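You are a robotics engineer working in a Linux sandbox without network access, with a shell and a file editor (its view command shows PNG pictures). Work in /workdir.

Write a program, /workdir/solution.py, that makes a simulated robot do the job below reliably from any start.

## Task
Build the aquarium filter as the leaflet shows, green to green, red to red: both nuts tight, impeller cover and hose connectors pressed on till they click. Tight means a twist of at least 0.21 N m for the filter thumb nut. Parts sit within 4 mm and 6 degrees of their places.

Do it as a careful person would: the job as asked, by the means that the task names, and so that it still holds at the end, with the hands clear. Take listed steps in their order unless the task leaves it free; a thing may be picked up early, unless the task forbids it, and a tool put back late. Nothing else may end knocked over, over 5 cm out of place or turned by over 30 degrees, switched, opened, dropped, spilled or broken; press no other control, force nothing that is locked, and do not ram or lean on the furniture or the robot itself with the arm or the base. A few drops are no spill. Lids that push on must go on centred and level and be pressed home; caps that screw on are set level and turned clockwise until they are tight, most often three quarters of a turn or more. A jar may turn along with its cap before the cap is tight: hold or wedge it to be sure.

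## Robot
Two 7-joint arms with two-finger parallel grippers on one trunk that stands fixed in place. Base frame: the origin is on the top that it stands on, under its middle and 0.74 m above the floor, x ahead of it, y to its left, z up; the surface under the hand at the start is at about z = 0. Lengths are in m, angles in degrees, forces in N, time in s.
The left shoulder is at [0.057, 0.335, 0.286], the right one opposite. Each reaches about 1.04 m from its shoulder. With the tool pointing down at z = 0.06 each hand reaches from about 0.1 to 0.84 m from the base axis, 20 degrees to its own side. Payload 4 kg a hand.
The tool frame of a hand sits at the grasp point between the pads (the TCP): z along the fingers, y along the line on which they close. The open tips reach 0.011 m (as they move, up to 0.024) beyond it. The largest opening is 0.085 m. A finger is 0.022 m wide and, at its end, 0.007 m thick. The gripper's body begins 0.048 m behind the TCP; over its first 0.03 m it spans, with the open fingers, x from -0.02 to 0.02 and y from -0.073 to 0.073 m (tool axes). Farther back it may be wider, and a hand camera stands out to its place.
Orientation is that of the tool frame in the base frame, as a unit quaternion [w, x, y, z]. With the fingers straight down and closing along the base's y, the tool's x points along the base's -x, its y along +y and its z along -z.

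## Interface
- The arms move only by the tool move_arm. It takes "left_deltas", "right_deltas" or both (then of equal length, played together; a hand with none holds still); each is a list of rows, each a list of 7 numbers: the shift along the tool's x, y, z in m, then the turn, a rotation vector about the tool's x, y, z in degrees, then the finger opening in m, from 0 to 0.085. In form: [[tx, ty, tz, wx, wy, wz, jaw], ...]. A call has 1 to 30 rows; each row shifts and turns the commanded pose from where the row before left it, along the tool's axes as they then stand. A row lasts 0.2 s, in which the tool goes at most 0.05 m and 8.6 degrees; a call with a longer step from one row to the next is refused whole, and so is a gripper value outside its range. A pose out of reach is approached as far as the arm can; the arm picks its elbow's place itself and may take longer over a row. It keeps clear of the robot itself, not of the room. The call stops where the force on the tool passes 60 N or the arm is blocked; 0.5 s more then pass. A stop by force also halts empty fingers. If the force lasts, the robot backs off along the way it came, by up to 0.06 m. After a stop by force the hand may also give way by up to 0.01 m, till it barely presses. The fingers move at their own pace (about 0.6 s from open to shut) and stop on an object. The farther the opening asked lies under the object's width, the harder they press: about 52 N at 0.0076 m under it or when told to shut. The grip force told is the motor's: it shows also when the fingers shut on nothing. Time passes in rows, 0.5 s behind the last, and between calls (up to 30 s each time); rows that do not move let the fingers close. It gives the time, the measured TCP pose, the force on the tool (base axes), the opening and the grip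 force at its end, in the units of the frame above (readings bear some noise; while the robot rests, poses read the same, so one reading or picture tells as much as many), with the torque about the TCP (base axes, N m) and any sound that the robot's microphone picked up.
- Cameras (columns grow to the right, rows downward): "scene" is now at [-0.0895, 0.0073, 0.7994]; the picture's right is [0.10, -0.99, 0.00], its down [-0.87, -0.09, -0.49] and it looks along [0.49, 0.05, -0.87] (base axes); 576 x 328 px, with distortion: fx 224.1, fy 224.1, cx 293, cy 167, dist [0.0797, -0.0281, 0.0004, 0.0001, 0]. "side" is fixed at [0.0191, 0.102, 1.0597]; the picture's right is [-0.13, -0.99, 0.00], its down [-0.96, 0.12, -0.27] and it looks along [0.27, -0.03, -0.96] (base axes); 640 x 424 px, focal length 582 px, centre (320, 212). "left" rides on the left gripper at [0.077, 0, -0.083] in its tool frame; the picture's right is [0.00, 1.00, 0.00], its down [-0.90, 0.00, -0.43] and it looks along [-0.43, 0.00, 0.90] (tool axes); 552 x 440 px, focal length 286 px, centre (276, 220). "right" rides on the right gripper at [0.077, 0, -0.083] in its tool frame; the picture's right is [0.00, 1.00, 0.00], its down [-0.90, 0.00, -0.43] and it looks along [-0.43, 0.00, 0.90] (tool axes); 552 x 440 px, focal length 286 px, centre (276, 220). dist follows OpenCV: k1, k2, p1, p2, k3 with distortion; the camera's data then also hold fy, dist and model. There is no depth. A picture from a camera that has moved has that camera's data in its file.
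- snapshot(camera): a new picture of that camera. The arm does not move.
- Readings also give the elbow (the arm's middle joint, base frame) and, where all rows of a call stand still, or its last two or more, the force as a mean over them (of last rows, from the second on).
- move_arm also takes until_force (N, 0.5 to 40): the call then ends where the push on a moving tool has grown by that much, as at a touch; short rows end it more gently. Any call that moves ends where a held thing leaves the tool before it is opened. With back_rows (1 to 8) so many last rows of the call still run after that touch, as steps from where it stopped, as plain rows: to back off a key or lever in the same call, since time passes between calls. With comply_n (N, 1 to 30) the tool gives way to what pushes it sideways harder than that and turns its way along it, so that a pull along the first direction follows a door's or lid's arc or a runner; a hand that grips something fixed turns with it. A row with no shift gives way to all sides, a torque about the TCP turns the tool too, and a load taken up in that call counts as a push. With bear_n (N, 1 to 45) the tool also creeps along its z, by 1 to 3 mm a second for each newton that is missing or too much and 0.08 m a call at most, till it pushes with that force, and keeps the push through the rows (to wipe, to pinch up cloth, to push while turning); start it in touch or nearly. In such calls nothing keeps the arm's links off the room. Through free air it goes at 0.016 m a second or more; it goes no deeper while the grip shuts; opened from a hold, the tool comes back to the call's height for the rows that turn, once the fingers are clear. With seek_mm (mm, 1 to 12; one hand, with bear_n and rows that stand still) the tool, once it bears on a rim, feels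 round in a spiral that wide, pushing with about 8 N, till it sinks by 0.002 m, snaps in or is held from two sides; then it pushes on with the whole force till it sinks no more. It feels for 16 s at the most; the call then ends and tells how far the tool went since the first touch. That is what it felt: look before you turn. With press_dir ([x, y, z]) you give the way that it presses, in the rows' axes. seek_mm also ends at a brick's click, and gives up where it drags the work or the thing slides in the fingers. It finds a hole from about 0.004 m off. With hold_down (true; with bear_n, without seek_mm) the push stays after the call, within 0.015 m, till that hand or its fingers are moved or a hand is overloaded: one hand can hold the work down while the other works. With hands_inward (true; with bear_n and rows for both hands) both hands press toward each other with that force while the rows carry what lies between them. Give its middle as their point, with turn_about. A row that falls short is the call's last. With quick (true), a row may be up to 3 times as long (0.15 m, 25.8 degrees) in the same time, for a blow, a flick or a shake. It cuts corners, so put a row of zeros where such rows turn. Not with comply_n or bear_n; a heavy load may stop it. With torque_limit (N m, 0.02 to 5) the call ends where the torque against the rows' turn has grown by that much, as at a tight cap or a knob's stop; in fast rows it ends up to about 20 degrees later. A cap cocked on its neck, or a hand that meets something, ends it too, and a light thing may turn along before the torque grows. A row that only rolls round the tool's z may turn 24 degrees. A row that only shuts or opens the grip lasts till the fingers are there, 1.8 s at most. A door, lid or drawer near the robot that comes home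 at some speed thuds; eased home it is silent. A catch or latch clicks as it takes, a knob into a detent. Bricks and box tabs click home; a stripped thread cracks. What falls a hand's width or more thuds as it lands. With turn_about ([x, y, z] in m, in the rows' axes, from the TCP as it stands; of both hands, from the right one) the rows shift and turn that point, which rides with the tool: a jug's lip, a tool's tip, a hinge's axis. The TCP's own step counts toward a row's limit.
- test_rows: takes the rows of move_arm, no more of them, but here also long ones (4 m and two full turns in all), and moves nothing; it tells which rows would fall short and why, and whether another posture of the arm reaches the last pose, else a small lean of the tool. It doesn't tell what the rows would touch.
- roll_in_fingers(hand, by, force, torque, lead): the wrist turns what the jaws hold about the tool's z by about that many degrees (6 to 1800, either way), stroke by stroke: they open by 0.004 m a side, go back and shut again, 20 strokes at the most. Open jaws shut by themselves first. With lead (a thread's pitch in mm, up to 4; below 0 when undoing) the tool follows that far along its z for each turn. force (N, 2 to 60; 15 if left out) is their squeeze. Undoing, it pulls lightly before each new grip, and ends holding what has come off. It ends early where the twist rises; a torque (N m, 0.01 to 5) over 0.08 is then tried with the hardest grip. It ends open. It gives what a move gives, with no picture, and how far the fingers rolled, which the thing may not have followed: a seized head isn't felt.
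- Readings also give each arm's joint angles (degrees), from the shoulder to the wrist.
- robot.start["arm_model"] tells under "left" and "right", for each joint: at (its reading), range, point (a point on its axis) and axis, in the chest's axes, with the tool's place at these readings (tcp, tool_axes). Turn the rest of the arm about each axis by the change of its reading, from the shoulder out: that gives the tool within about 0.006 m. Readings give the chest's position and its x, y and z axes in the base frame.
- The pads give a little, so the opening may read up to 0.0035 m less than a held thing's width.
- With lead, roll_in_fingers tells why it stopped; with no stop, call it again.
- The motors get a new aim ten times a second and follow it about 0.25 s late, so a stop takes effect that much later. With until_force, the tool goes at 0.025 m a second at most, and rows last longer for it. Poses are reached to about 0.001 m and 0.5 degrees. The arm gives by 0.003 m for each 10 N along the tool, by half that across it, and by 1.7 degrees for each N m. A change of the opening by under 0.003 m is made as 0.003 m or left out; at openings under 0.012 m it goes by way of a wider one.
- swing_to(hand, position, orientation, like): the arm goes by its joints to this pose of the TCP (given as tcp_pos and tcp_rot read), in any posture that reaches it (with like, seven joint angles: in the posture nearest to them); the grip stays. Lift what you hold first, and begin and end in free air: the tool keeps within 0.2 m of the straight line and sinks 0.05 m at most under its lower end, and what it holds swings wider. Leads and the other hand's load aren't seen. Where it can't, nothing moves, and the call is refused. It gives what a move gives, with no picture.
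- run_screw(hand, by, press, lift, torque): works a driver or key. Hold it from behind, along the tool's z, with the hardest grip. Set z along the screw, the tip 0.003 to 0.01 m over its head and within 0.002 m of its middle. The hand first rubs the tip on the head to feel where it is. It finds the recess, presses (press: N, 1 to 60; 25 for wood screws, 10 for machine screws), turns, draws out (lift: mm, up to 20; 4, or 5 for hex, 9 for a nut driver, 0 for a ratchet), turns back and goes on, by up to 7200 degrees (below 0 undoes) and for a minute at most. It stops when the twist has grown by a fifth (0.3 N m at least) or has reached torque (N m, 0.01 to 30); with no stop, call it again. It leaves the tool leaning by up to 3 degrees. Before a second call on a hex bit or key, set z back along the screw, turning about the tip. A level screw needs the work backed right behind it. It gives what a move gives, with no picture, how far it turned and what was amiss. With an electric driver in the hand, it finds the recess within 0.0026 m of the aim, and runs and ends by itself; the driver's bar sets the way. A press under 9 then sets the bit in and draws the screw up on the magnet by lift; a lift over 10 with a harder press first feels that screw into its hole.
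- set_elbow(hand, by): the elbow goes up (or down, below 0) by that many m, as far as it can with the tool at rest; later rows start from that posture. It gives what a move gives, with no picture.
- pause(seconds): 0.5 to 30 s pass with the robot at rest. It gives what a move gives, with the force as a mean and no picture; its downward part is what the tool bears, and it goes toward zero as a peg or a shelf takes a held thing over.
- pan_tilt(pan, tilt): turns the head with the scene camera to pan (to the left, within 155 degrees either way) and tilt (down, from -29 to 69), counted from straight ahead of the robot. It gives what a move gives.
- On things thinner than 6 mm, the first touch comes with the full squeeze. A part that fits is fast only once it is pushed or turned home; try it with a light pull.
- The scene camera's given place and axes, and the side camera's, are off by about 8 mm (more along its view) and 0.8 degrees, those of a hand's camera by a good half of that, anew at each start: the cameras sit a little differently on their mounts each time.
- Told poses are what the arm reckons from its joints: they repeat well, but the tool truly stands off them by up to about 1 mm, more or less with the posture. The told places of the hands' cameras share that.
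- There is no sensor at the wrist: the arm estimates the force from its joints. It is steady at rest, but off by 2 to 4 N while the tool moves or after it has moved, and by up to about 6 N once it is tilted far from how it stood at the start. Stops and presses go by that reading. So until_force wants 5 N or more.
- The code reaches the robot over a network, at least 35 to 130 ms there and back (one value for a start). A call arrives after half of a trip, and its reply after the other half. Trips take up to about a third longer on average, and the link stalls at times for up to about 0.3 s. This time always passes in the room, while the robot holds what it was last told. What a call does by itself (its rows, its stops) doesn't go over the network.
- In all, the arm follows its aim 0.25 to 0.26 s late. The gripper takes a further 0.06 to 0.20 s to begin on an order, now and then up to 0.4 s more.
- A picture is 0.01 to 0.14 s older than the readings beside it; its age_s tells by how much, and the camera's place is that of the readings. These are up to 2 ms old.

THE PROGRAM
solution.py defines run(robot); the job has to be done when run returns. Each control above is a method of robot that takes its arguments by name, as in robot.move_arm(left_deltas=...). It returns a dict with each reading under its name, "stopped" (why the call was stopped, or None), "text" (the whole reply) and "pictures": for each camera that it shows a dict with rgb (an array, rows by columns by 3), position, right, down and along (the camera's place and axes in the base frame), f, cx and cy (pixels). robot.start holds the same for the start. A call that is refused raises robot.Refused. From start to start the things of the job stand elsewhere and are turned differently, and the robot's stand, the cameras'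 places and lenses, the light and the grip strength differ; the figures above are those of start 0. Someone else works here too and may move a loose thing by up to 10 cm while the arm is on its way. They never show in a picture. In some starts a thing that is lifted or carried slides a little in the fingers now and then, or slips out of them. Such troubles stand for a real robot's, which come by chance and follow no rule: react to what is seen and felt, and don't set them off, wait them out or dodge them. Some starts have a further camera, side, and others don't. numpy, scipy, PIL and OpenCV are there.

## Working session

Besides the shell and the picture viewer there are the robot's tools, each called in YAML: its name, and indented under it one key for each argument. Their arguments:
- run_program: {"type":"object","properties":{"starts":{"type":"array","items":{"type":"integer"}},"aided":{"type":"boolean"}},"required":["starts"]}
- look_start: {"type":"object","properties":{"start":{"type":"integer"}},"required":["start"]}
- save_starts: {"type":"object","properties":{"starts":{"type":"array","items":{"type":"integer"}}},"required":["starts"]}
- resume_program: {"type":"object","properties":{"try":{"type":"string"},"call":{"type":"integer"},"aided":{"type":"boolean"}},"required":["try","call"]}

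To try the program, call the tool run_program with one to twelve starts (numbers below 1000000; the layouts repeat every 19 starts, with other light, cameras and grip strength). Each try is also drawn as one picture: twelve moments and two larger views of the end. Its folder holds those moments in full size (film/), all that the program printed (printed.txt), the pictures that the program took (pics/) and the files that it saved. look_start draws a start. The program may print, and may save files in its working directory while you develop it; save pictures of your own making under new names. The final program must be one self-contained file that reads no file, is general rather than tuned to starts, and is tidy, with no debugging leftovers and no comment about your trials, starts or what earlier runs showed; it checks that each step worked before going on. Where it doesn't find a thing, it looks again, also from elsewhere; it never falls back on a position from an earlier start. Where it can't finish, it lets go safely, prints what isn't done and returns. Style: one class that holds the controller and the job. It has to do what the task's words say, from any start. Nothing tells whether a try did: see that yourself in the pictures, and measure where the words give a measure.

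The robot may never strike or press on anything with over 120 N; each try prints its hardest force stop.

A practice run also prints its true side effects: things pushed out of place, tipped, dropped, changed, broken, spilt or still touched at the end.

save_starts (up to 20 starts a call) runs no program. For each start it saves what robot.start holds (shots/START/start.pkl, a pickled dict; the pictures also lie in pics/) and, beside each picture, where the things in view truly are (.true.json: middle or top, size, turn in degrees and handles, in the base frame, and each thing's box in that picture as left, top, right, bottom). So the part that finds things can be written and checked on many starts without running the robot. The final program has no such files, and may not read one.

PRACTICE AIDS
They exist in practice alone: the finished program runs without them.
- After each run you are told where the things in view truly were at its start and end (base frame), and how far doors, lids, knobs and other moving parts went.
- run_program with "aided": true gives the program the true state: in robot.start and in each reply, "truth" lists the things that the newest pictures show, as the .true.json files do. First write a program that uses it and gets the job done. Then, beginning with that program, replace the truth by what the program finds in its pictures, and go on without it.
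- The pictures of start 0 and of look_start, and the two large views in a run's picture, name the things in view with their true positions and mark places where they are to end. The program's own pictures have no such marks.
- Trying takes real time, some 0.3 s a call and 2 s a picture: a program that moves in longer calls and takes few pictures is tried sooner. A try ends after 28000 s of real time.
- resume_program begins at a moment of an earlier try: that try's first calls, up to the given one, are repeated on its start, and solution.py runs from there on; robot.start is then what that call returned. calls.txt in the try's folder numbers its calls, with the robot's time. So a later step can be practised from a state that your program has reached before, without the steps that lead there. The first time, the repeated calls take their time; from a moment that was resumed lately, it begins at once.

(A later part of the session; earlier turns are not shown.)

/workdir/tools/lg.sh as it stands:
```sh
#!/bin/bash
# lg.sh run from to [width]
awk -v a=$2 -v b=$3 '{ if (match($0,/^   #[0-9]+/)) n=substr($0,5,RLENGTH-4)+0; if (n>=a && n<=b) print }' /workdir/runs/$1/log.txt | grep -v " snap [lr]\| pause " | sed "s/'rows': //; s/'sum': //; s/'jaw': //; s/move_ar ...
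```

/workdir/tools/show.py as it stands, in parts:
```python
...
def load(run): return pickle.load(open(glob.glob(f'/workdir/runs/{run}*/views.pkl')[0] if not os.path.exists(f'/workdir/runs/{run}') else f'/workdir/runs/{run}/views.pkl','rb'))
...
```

```bash
cd /workdir; export OMP_NUM_THREADS=1; tools/lg.sh 011_start52 322 336 200; grep -h "^load cover" runs/011_start48/log.txt runs/011_start52/log.txt; python3 tools/show.py 011_start48 3 1.1 102 -139 250 011_start52 134 329 -329
```

```text
track black foam score 0.65 fill 0.99 n 134 (-0.01 0.43 0.36 | 0.03 0.01 -0.11) [484.7 91.4 0.2 yaw -91.5 tilt 0.0]
 #324 t552 r {1, [1.6, 0.0, 2.1, 0.1, -0.0, 0.1], 56.8} -> [473.9, 91.3, 110.8] F [1.9, 2.2, 2.4] gap 57.3 0N 
 #325 t554 r {'until_force': 8, 6, [15.6, -0.0, 15.5], 56.8} -> [473.7, 91.8, 88.9] F [3.7, 0.6, 3.0] gap 57.3 0N 
 #326 t554 r {1, [0.0, 0.0, 0.0], 24.8} -> [474.3, 91.7, 90.2] F [2.3, 0.2, 4.3] gap 25.9 10N 
 #327 t556 r {3, [-21.2, 0.0, -21.2], 24.8} -> [473.5, 91.8, 119.9] F [2.3, 0.5, -3.3] gap 26.9 8N 
load black foam score 0.30 fill 0.91 n 93 tries 28 change (0.00 0.00 0.00 | 0.00 0.00 0.00)
SETBACK #329 the black foam is askew in the fingers
 #331 t562 r {'until_force': 15, 13, [-35.4, -0.0, -35.3], 24.8} -> [474.4, 92.1, 169.0] F [1.5, 2.7, -0.5] gap 26.9 8N 
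 #332 t564 r {4, [-78.1, -0.1, -78.0], 24.8} -> [474.0, 91.3, 279.5] F [1.2, 1.4, -1.0] gap 26.9 9N 
 #333 t564 swing_to r {[0.474, 0.092, 0.28]} -> [473.6, 91.7, 279.6] F [1.7, 1.4, -0.7] gap 26.9 8N 
 #334 t571 swing_to r {[0.43, 0.04, 0.2]} -> [430.0, 40.2, 199.8] F [-1.0, -1.7, 1.3] gap 26.9 9N 
 #335 t572 r {2, [0.0, 0.0, 50.0], 24.8} -> [429.7, 40.2, 149.3] F [-0.7, 0.4, 2.6] gap 26.9 9N 
 #336 t576 r {'until_force': 6, 30, [0.0, 0.0, 89.3], 24.8} -> [429.5, 39.9, 100.3] F [-0.4, 0.7, 2.7] gap 26.9 9N STOP row 19 (right hand): force 
 TRUTH #337 black filter foam now [0.414, 0.032, 0.04] -60.0 90 was [0.483, 0.093, 0.045]
load cover score 0.62 fill 0.36 n 135 tries 28 change (-0.00 0.00 0.00 | 0.00 0.00 0.00)
load cover score 0.69 fill 0.36 n 137 tries 28 change (-0.00 -0.00 -0.00 | 0.00 0.00 0.00)
load cover score 0.71 fill 0.39 n 136 tries 28 change (-0.00 -0.00 -0.00 | 0.00 0.00 0.00)
load cover score 0.70 fill 0.50 n 131 tries 1 change (0.02 -0.08 0.43 | -0.13 -0.03 -0.00)
load cover score 0.67 fill 0.73 n 132 tries 1 change (0.25 0.02 -0.33 | 0.03 0.12 0.00)
load cover score 0.67 fill 0.75 n 132 tries 1 change (0.09 -0.01 -0.01 | -0.02 -0.19 -0.00)
load cover score 0.68 fill 0.71 n 158 tries 1 change (-0.56 -0.09 0.16 | -0.01 0.16 0.01)
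load cover score 0.65 fill 0.74 n 157 tries 1 change (-0.00 0.05 -0.02 | -0.08 0.60 0.08)
load cover score 0.73 fill 0.49 n 133 tries 28 change (-3.78 0.01 3.16 | -0.06 7.63 0.03)
load cover score 0.73 fill 0.49 n 134 tries 28 change (-1.73 0.04 1.09 | -0.07 4.54 0.04)
load cover score 0.72 fill 0.36 n 128 tries 28 change (-0.00 0.00 -0.00 | 0.00 0.00 0.00)
load cover score 0.46 fill 0.60 n 132 tries 1 change (5.73 0.06 1.29 | 0.07 -5.07 0.00)
load cover score 0.77 fill 0.73 n 129 tries 1 change (4.94 0.02 0.27 | 0.03 -6.99 0.01)
load cover score 0.71 fill 0.67 n 129 tries 1 change (0.22 0.04 -0.28 | 0.00 0.18 0.03)
```

View /workdir/view/a.png

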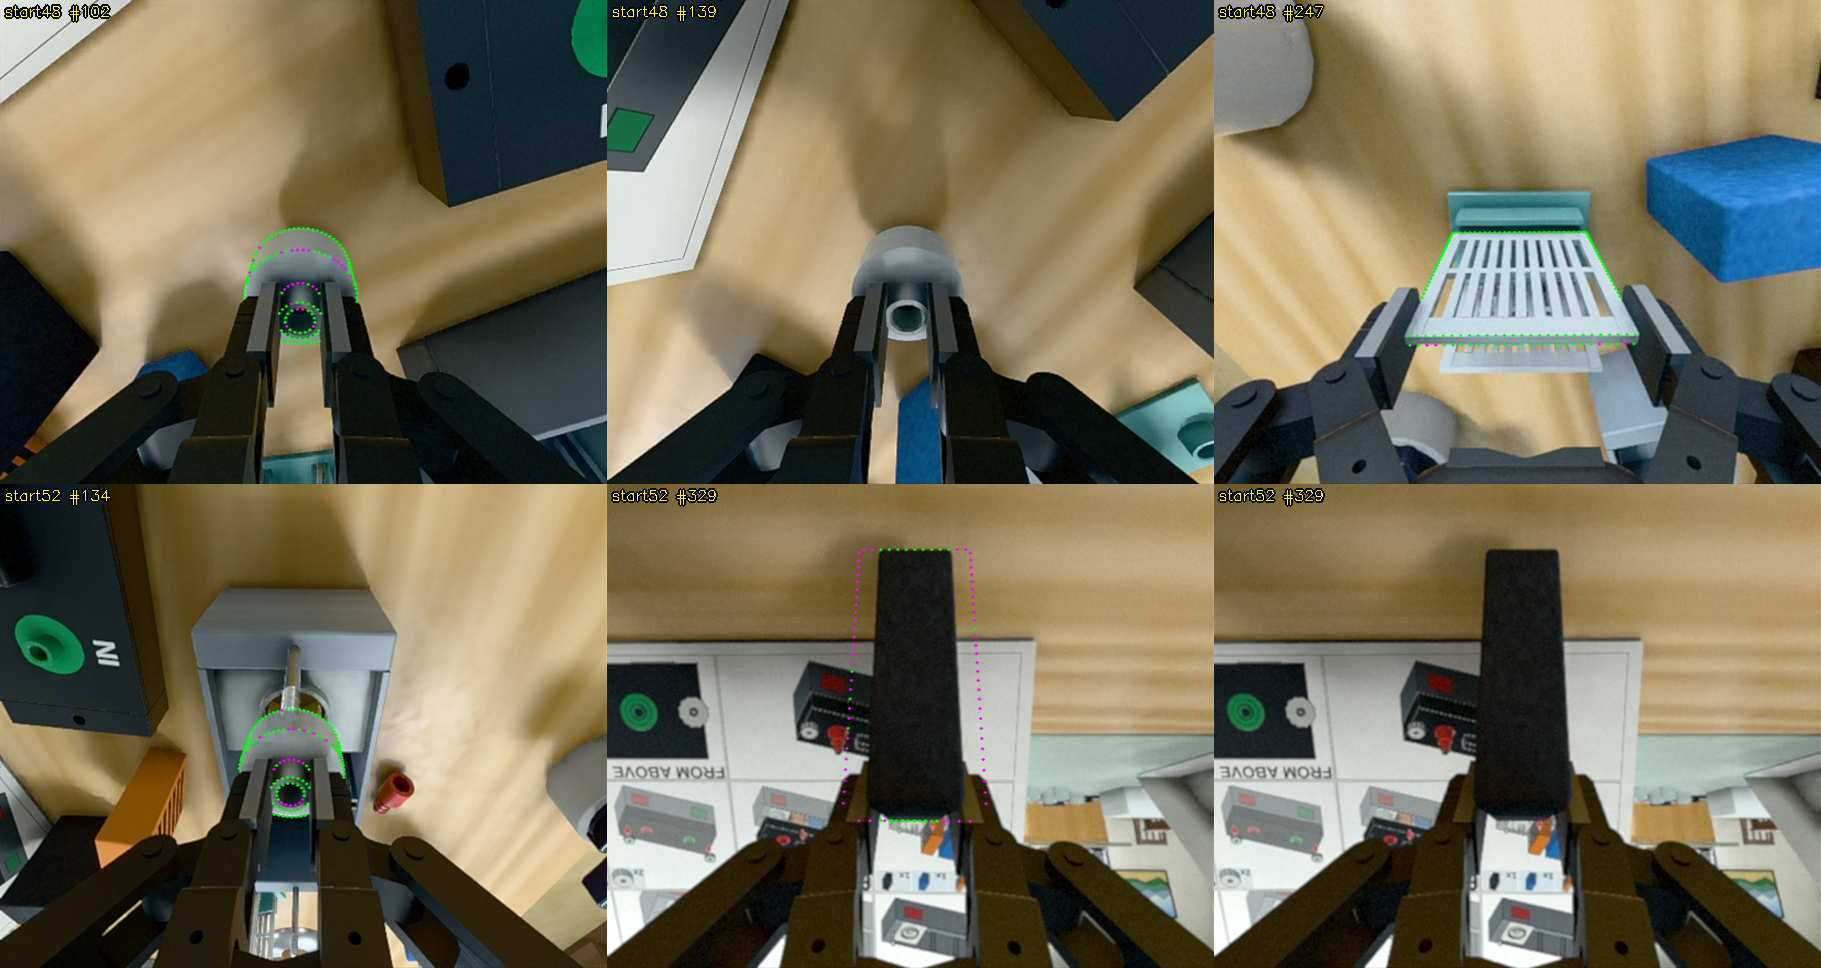

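```bash
cd /workdir; tools/lg.sh 011_start38 380 434 210; echo; tools/lg.sh 011_start52 262 282 210
```

```text
 #380 t740 l {'until_force': 8, 6, [-0.0, -0.0, 22.0], 85.0} -> [455.5, 374.2, 81.8] F [0.9, 0.9, 0.6] gap 84.9 0N 
 #381 t741 l {1, [0.0, 0.0, 0.0], 75.7} -> [455.7, 374.1, 81.9] F [0.7, 0.9, 0.7] gap 78.9 17N 
 #382 t742 l {3, [0.0, 0.0, -30.0], 75.7} -> [455.4, 374.2, 111.6] F [0.6, 0.1, -0.9] gap 78.9 18N 
load carbon cartridge score 0.74 fill 0.72 n 137 tries 1 change (0.11 0.11 -0.66 | -0.05 -0.35 -0.11)
 #385 t745 l {4, [0.1, 0.0, -127.8], 75.7} -> [455.5, 374.1, 240.3] F [0.3, 0.3, -1.8] gap 78.9 18N 
 #386 t748 swing_to l {[0.31, 0.046, 0.24]} -> [309.5, 45.4, 240.1] F [2.2, 1.0, -1.3] gap 78.9 18N 
 #387 t749 l {1, [-0.9, 0.4, 24.9], 75.7} -> [309.9, 46.9, 214.7] F [1.8, 0.0, -0.5] gap 78.9 18N 
load carbon cartridge score 0.62 fill 0.78 n 122 tries 28 change (4.83 -0.03 -2.28 | 0.12 -33.48 -0.14)
track case score 0.49 fill 0.98 n 514 (-0.39 -0.22 -0.18 | -0.01 0.01 0.15) [309.6 69.6 0.8 yaw -89.0 tilt 0.3]
 #390 t753 l {5, [-10.2, 0.2, 28.7, -0.1, 33.5, -0.0], 75.7} -> [309.8, 49.3, 184.9] F [0.5, 1.5, -0.7] gap 78.9 18N 
load carbon cartridge score 0.66 fill 0.54 n 122 tries 1 change (-0.23 0.06 0.24 | -0.16 0.03 0.13)
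track case score 0.42 fill 0.85 n 349 (-0.75 0.01 -0.55 | -0.01 0.01 -0.08) [309.6 70.3 0.2 yaw -89.1 tilt 0.3]
 #393 t755 l {1, [-2.9, -0.1, 3.2, 0.1, -0.0, -0.1], 75.7} -> [310.4, 50.4, 180.4] F [0.1, 0.7, -1.3] gap 78.9 18N 
 at (0.25 -0.66 95.36 | 0.05 0.14 -0.11)
 #394 t758 l {'until_force': 6, 13, [-6.9, 0.0, 10.2], 75.7} -> [310.1, 49.3, 167.7] F [0.8, 0.7, 0.0] gap 78.9 18N 
 at (-0.79 -0.10 82.66 | 0.21 0.14 -0.16)
 #395 t760 l {'until_force': 9, 26, [-43.5, 0.2, 64.3], 75.7} -> [310.5, 49.7, 163.4] F [0.9, 1.3, -0.2] gap 78.9 18N STOP row 4 (left hand): force 
 at (-0.27 -0.60 78.36 | 0.13 0.07 -0.14)
SETBACK #395 the carbon cartridge sticks
 #397 t764 l {'until_force': 15, 13, [28.1, -0.1, -41.3], 75.7} -> [309.7, 49.8, 213.8] F [0.2, 1.5, -2.4] gap 78.9 18N 
 #398 t765 l {1, [14.9, -0.0, -21.9], 75.7} -> [309.9, 49.0, 240.4] F [1.4, 0.5, -2.1] gap 78.9 17N 
 #399 swing_to left {[0.31, 0.044, 0.24]} REFUSED it found no way there; nothing moved
 #400 swing_to left {[0.31, 0.044, 0.24]} REFUSED it found no way there; nothing moved
 #401 swing_to left {[0.31, 0.044, 0.24]} REFUSED it found no way there; nothing moved
 #402 t767 l {2, [22.5, -0.1, -33.1], 75.7} -> [309.5, 49.7, 280.5] F [0.8, -1.0, -0.6] gap 78.9 18N 
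 #403 t780 swing_to l {[0.31, 0.044, 0.28]} -> [309.6, 44.1, 279.6] F [2.3, 0.3, -0.4] gap 78.9 18N 
 #404 t781 l {2, [-38.2, -0.4, 58.6], 75.7} -> [309.1, 44.4, 209.4] F [1.3, 1.0, 0.3] gap 78.9 18N 
load carbon cartridge score 0.67 fill 0.78 n 122 tries 1 change (0.65 -0.05 0.28 | -0.09 0.27 0.09)
track case score 0.50 fill 0.99 n 485 (0.36 0.54 -0.21 | 0.01 -0.02 -0.09) [310.1 70.0 0.0 yaw -89.2 tilt 0.3]
 #407 t783 l {1, [-15.5, 0.5, 21.3, 0.0, -0.3, -0.0], 75.7} -> [309.9, 43.4, 183.8] F [1.8, 0.3, -0.5] gap 78.9 18N 
load carbon cartridge score 0.66 fill 0.78 n 122 tries 1 change (0.12 -0.06 -0.15 | -0.04 -0.01 -0.08)
track case score 0.51 fill 0.99 n 502 (-0.36 -0.11 0.22 | 0.01 0.01 -0.01) [310.0 70.3 0.2 yaw -89.2 tilt 0.3]
 #410 t785 l {1, [-1.9, -0.1, 3.5, 0.0, 0.0, 0.1], 75.7} -> [309.9, 43.6, 180.0] F [2.0, 0.0, -0.9] gap 78.9 18N 
 at (-0.05 0.34 95.23 | 0.25 0.10 0.05)
 #411 t788 l {'until_force': 6, 13, [-6.7, -0.0, 10.2], 75.7} -> [309.9, 44.1, 167.4] F [1.6, 0.6, 0.4] gap 78.9 18N 
 at (-0.61 0.31 82.63 | 0.25 0.10 0.05)
 #412 t791 l {'until_force': 9, 26, [-42.6, -0.0, 64.9], 75.7} -> [310.2, 45.0, 139.2] F [1.2, 2.1, -0.8] gap 78.9 22N STOP row 12 (left hand): force 
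 at (-2.24 0.45 54.47 | 0.18 0.53 0.07)
SETBACK #412 the carbon cartridge sticks
 #414 t796 l {'until_force': 15, 13, [27.6, 0.1, -41.7], 75.7} -> [309.8, 44.4, 189.1] F [1.9, 0.5, -0.7] gap 78.9 22N 
 #415 t797 l {1, [5.9, 0.0, -8.9], 75.7} -> [309.5, 44.7, 199.9] F [1.3, -0.3, -0.9] gap 78.9 22N 
 #416 t798 swing_to l {[0.31, 0.043, 0.2]} -> [309.8, 43.1, 200.1] F [1.2, 0.3, -0.8] gap 78.9 21N 
 #417 t799 l {1, [5.9, -0.3, -7.8], 75.7} -> [309.7, 44.4, 210.0] F [1.1, 0.3, -1.2] gap 78.9 21N 
load carbon cartridge score 0.67 fill 0.64 n 120 tries 1 change (-1.86 0.03 2.68 | -0.02 0.00 -0.37)
track case score 0.43 fill 0.86 n 495 (0.41 -0.16 -0.41 | 0.01 -0.00 0.03) [309.9 69.9 -0.2 yaw -89.2 tilt 0.3]
 #420 t801 l {1, [-13.1, -0.1, 19.1, 0.0, -0.0, 0.3], 75.7} -> [309.4, 43.8, 186.1] F [2.7, -0.1, -0.1] gap 78.9 21N 
load carbon cartridge score 0.68 fill 0.66 n 120 tries 1 change (-0.15 -0.06 0.17 | -0.06 0.01 -0.03)
track case score 0.43 fill 0.86 n 512 (-0.21 0.17 0.24 | 0.01 -0.00 -0.05) [310.0 70.1 0.1 yaw -89.2 tilt 0.3]
 #423 t803 l {1, [-1.7, 0.2, 3.1, 0.0, -0.0, 0.1], 75.7} -> [309.9, 43.2, 183.0] F [2.5, -0.4, 0.1] gap 78.9 22N 
 at (0.49 0.12 94.90 | 0.09 -0.06 0.06)
 #424 t806 l {'until_force': 6, 12, [-6.5, 0.1, 10.0], 75.7} -> [310.0, 43.8, 171.6] F [1.0, 2.0, 1.4] gap 78.9 21N 
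 at (-0.17 0.20 83.50 | 0.09 -0.06 0.06)
 #425 t810 l {'until_force': 9, 27, [-43.0, 0.4, 65.7], 75.7} -> [309.6, 44.5, 134.7] F [1.5, 0.2, -0.6] gap 78.9 21N STOP row 16 (left hand): force 
 at (-1.45 -0.13 46.63 | 0.22 0.22 0.19)
SETBACK #425 the carbon cartridge sticks
 #427 t814 l {'until_force': 15, 13, [27.6, -0.1, -41.7], 75.7} -> [309.4, 43.9, 184.4] F [0.5, -0.3, -0.7] gap 78.9 21N 
 #428 t816 l {2, [30.8, -0.1, -46.4], 75.7} -> [310.3, 43.9, 240.2] F [1.9, 0.3, -1.0] gap 78.9 21N 
 #429 t817 swing_to l {[0.31, 0.043, 0.24]} -> [310.2, 43.0, 239.9] F [1.4, 0.4, -0.7] gap 78.9 21N 
 #430 t817 l {1, [-14.2, -0.2, 22.8], 75.7} -> [310.4, 43.6, 213.2] F [1.3, 0.5, 0.8] gap 78.9 21N 
load carbon cartridge score 0.76 fill 0.76 n 112 tries 1 change (-4.99 -0.09 5.02 | -0.14 -0.64 0.12)
track case score 0.38 fill 0.84 n 512 (0.36 0.00 -0.03 | 0.00 -0.01 0.06) [310.0 69.8 0.1 yaw -89.1 tilt 0.3]
SETBACK #432 the case is not where it was
 #434 t835 swing_to l {[0.27, 0.07, 0.32]} -> [270.1, 69.9, 319.7] F [1.1, 0.8, -0.5] gap 78.9 21N 

 #262 t461 r {1, [-0.3, -0.1, 3.3, -0.0, -0.0, 0.2], 85.0} -> [398.2, 18.3, 105.1] F [-1.1, 1.6, 3.2] gap 85.1 0N 
 #263 t463 r {'until_force': 8, 6, [-0.0, -0.0, 22.0], 85.0} -> [397.8, 17.8, 82.0] F [-0.6, 0.9, 3.6] gap 85.1 0N 
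 #264 t464 r {1, [0.0, 0.0, 0.0], 75.7} -> [397.8, 17.9, 82.1] F [-0.6, 0.5, 3.7] gap 79.2 19N 
 #265 t465 r {3, [0.0, 0.0, -30.0], 75.7} -> [397.8, 18.1, 112.3] F [-0.6, -0.1, -1.1] gap 79.2 19N 
load carbon cartridge score 0.66 fill 0.70 n 136 tries 1 change (-0.26 0.13 -0.65 | -0.18 -0.04 -0.11)
 #268 t468 r {4, [0.1, 0.1, -127.5], 75.7} -> [397.6, 17.7, 240.6] F [-1.2, -0.2, -0.5] gap 79.2 20N 
 #269 t474 swing_to r {[0.278, -0.056, 0.24]} -> [277.7, -55.6, 240.3] F [-0.4, 0.5, 1.0] gap 79.2 20N 
 #270 t474 r {1, [-0.1, 0.1, 25.8], 75.7} -> [278.0, -55.8, 213.7] F [-0.4, 0.1, 2.0] gap 79.2 20N 
load carbon cartridge score 0.69 fill 0.79 n 136 tries 1 change (0.37 -0.06 -0.17 | -0.13 0.26 0.04)
track case score 0.63 fill 0.99 n 304 (-0.32 0.09 0.16 | 0.00 -0.00 0.03) [278.2 -31.7 0.4 yaw -90.2 tilt 0.0]
 #273 t476 r {1, [-0.1, 0.2, 26.0, 0.1, -0.3, -0.1], 75.7} -> [278.2, -55.8, 187.7] F [-1.5, -0.7, 3.0] gap 79.2 20N 
load carbon cartridge score 0.71 fill 0.80 n 136 tries 1 change (-0.17 -0.04 0.13 | -0.06 0.22 0.07)
track case score 0.60 fill 0.99 n 279 (0.03 -0.04 0.04 | 0.00 0.02 -0.01) [278.2 -31.7 0.4 yaw -90.2 tilt 0.0]
 #276 t478 r {1, [0.1, 0.0, 3.8, 0.1, -0.2, -0.1], 75.7} -> [278.3, -56.0, 184.3] F [-1.2, -0.7, 3.0] gap 79.2 20N 
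 at (0.13 0.07 94.98 | -0.13 0.07 -0.12)
 #277 t481 r {'until_force': 6, 12, [0.1, 0.1, 12.0], 75.7} -> [278.4, -55.6, 172.0] F [-1.3, 0.1, 2.7] gap 79.2 20N 
 at (-0.27 0.17 82.68 | -0.13 0.07 -0.12)
 #278 t487 r {'until_force': 9, 26, [0.5, 0.5, 77.7], 75.7} -> [277.5, -56.7, 94.3] F [-0.4, -0.8, 3.1] gap 79.2 20N 
 at (0.88 -0.75 4.98 | -0.13 0.07 -0.12)
 #279 t489 r {'until_force': 6, 9, [0.0, 0.0, 7.0], 75.7} -> [277.6, -56.7, 88.4] F [-1.6, -1.1, 5.9] gap 79.2 20N 
 at (0.76 -0.53 -0.92 | -0.04 0.15 -0.12)
 TRUTH #280 carbon cartridge now [0.277, -0.056, 0.051] 90.0 0 was [0.397, 0.019, 0.045]
 #280 t490 r {1, [0.0, 0.0, 0.0], 85.0} -> [277.7, -56.6, 87.0] F [-1.1, -0.8, 2.9] gap 85.1 0N 
 #281 t492 r {3, [-0.2, -0.2, -30.0], 85.0} -> [277.1, -57.0, 117.1] F [-1.1, -0.5, -0.3] gap 85.1 0N 
 #282 t492 r {1, [-0.2, -0.2, -30.0], 85.0} -> [277.5, -56.4, 147.2] F [-1.8, 0.2, 1.6] gap 85.1 0N 
```

View /workdir/runs/011_start38/film.png

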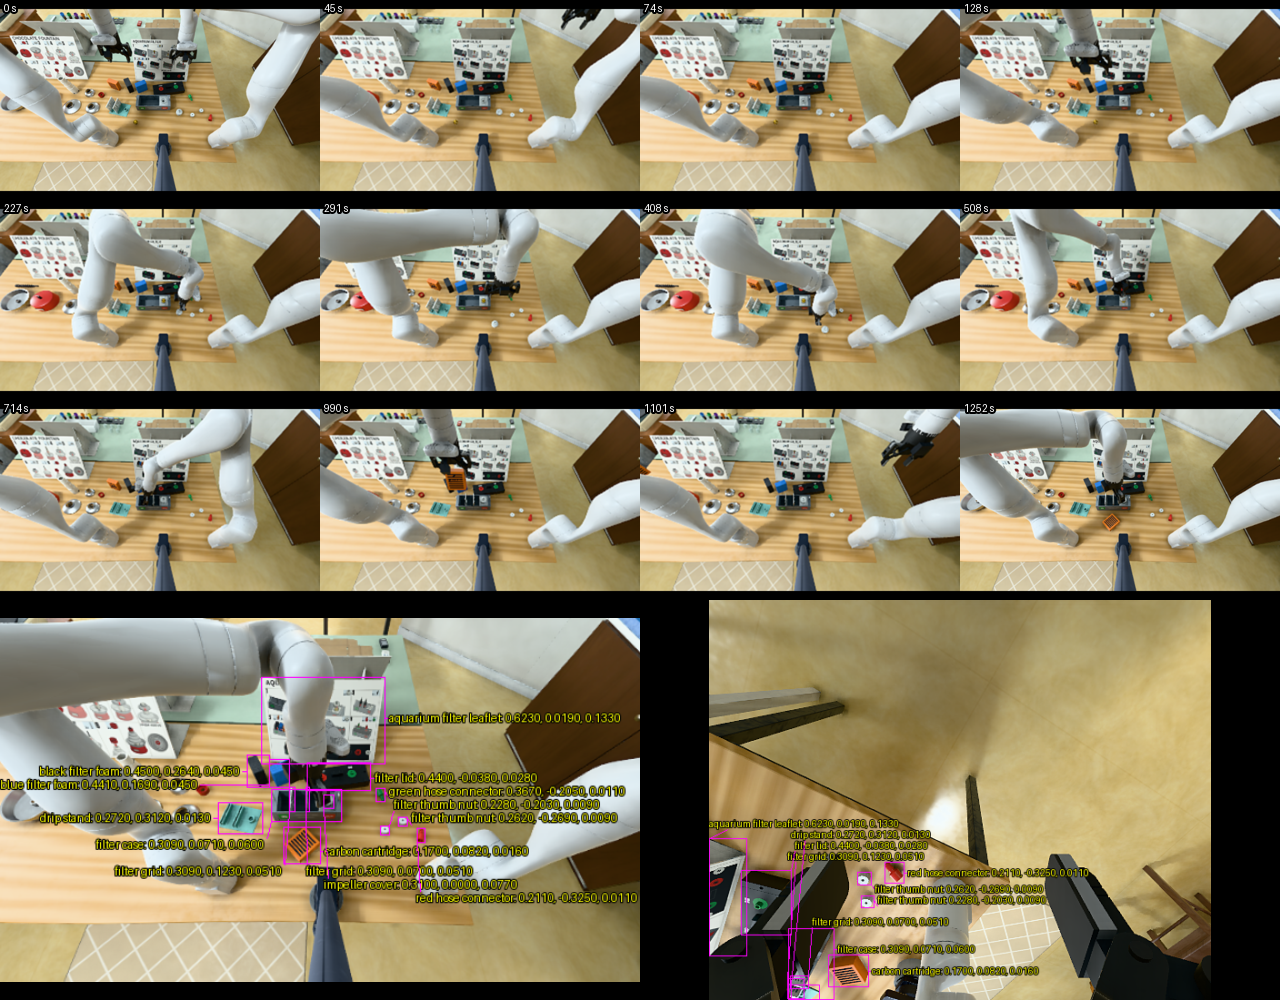

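```bash
cd /workdir; export OMP_NUM_THREADS=1; python3 tools/show.py 011_start52 3 1.1 267 272 275 303 306 314;  tools/lg.sh 011_start48 244 252 210; tools/lg.sh 011_start41 222 232 210
```

```text
 #244 t509 r {1, [0.0, 0.0, 0.0], 77.0} -> [179.2, 182.6, 89.0] F [-1.3, -0.8, 0.9] gap 80.2 16N 
 #245 t511 r {3, [-0.7, -0.1, -30.0], 77.0} -> [179.1, 182.8, 118.5] F [-0.3, -0.5, -0.4] gap 80.2 17N 
load grid score 0.86 fill 0.83 n 122 tries 1 change (0.06 -0.03 -0.04 | -0.08 -0.78 0.19)
 #248 t514 r {4, [-2.7, -0.2, -121.4], 77.0} -> [178.9, 181.9, 240.2] F [-1.0, -0.6, 0.1] gap 80.2 16N 
 #249 t516 swing_to r {[0.229, -0.089, 0.24]} -> [231.0, 45.6, 253.4] F [-0.1, 0.4, 1.2] gap 77.5 0N STOP heard: thud | stopped (right hand): the held thing left the tool; the commanded pose is now the measured
SETBACK #249 stopped (right hand): the held thing left the tool; the commanded pose is now the measured one
 TRUTH #251 filter grid now [0.325, -0.031, 0.02] -15.0 66 was [0.165, 0.139, 0.05]
 #251 t518 r {1, [0.0, 0.0, 0.0], 85.0} -> [230.4, 46.5, 253.0] F [0.1, 0.0, 1.0] gap 85.1 0N 
pick grid right lean 15 fits True cost 2.3 cpu 44
 #252 t521 swing_to r {[0.165, 0.142, 0.2]} -> [165.3, 142.0, 200.1] F [1.5, -1.5, -0.8] gap 85.1 0N 
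track blue foam score 0.72 fill 0.99 n 151 (-0.08 0.54 0.30 | -0.01 0.01 -0.33) [357.9 195.5 0.1 yaw -100.0 tilt 0.0]
 #224 t419 r {1, [0.1, 0.6, 2.7, 0.0, 0.0, 0.3], 85.0} -> [358.4, 195.5, 105.3] F [-0.5, -3.8, -1.1] gap 85.2 0N 
 #225 t421 r {'until_force': 8, 6, [0.0, 0.0, 22.0], 85.0} -> [358.5, 195.4, 83.3] F [-0.4, -3.2, 0.0] gap 85.2 0N 
 #226 t422 r {1, [0.0, 0.0, 0.0], 64.7} -> [358.5, 195.7, 86.0] F [0.8, -1.6, 2.4] gap 65.7 4N 
 #227 t423 r {3, [-0.0, -0.0, -30.0], 64.7} -> [358.8, 196.0, 112.1] F [0.3, -0.7, 1.0] gap 66.0 4N STOP row 3 (right hand): the held thing left the tool; the commanded pose is now the measured one 
SETBACK #227 row 3 (right hand): the held thing left the tool; the commanded pose is now the measured one
 #229 t428 r {'until_force': 15, 13, [-0.1, -0.2, -50.0], 64.7} -> [358.7, 195.8, 161.4] F [0.2, -1.2, -0.7] gap 66.0 3N 
 #230 t430 r {3, [-0.1, -0.3, -78.1], 64.7} -> [358.5, 195.9, 239.5] F [2.0, -1.9, -0.6] gap 66.0 4N 
 #231 t436 swing_to r {[0.198, 0.073, 0.24]} -> [197.5, 72.6, 240.4] F [1.1, -0.4, 0.8] gap 66.0 3N 
 #232 t437 r {1, [0.1, -0.2, 25.2], 64.7} -> [197.9, 72.7, 214.7] F [-0.1, 0.3, -0.1] gap 66.0 4N 
```

View /workdir/view/a.png

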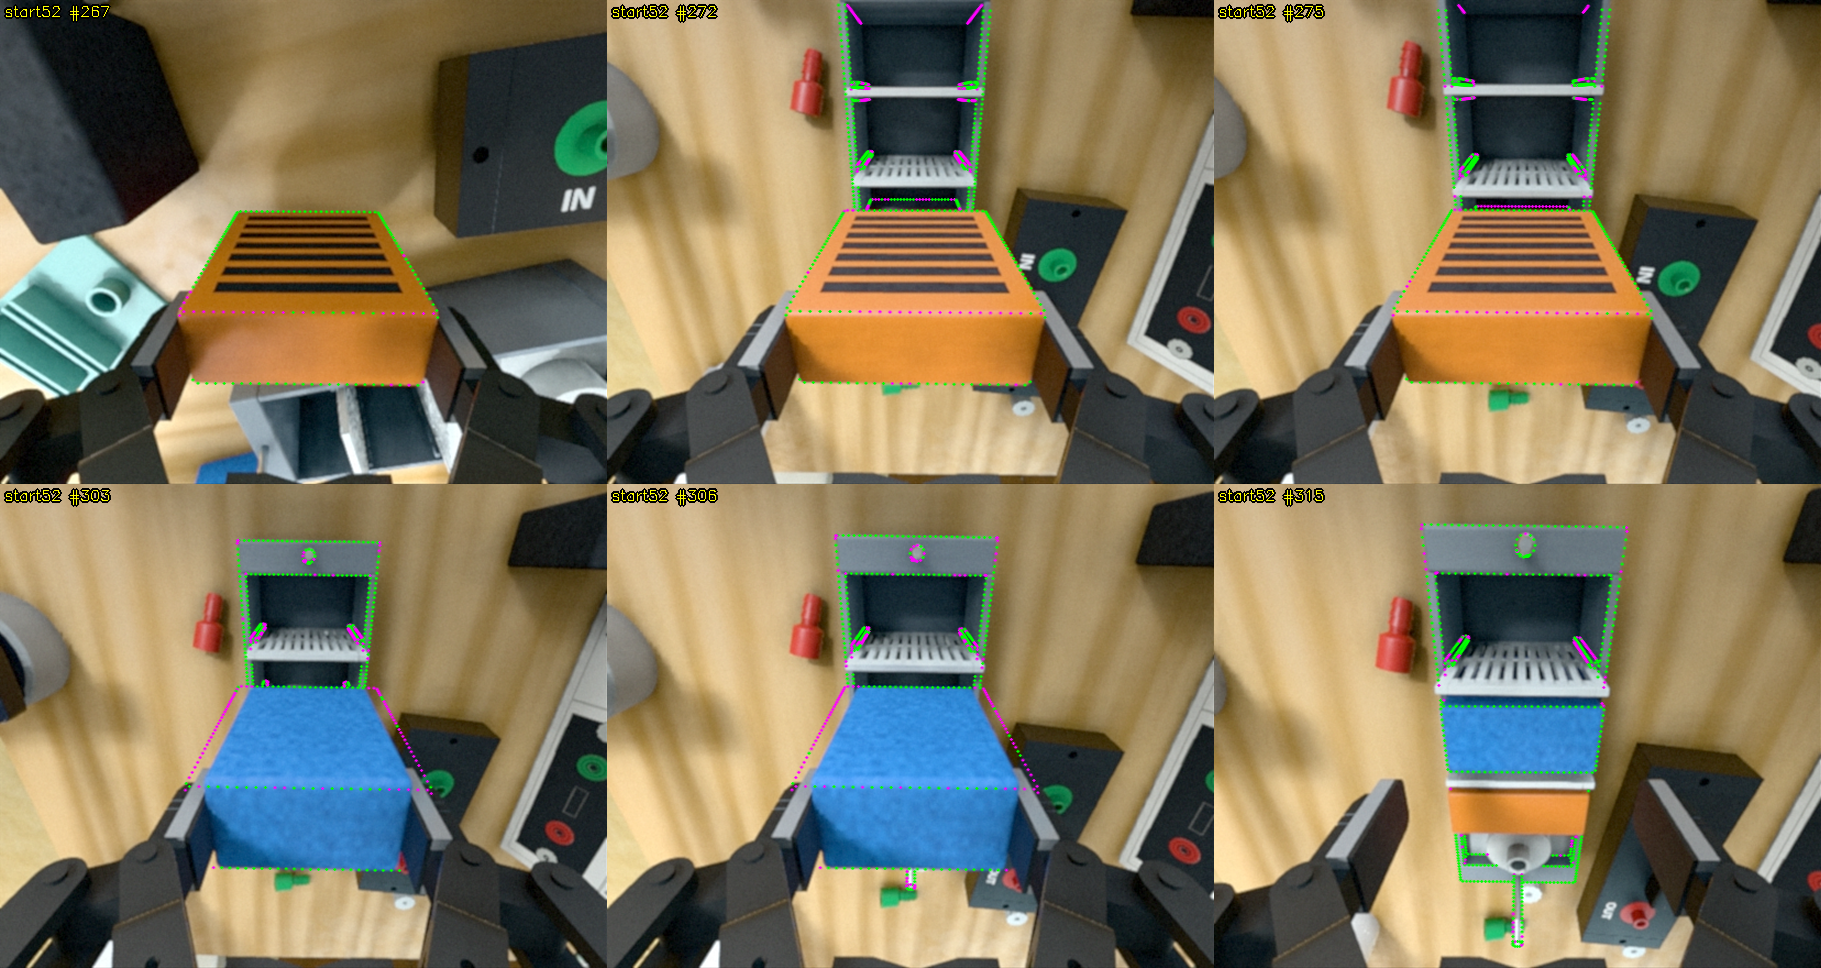

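```bash
cd /workdir/tools; export OMP_NUM_THREADS=1; python3 - <<'E'
from show import *
d=load('011_start52'); C=d['clutter']
for y in (0.05,0.09,0.13,-0.1):
    c=C[np.abs(C[:,1]-y)<0.005]
    print(y,[(round(z*1000),round(c[np.abs(c[:,2]-z)<.001][:,0].min(initial=9)*1000)) for z in np.arange(0.008,0.3,0.024)])
print([(z, round(535+z/math.tan(math.radians(60)))) for z in range(8,300,24)])
E
```

```text
0.05 [(8, 536), (32, 544), (56, 544), (80, 552), (104, 552), (128, 560), (152, 560), (176, 568), (200, 576), (224, 576), (248, 592), (272, 608), (296, 624)]
0.09 [(8, 536), (32, 544), (56, 552), (80, 544), (104, 552), (128, 560), (152, 560), (176, 568), (200, 576), (224, 608), (248, 624), (272, 624), (296, 9000)]
0.13 [(8, -80), (32, -48), (56, 544), (80, 552), (104, 552), (128, 560), (152, 560), (176, 568), (200, 576), (224, 632), (248, 584), (272, 584), (296, 592)]
-0.1 [(8, 536), (32, 544), (56, 544), (80, 552), (104, 552), (128, 560), (152, 560), (176, 568), (200, 568), (224, 584), (248, 592), (272, 592), (296, 592)]
[(8, 540), (32, 553), (56, 567), (80, 581), (104, 595), (128, 609), (152, 623), (176, 637), (200, 650), (224, 664), (248, 678), (272, 692), (296, 706)]
```

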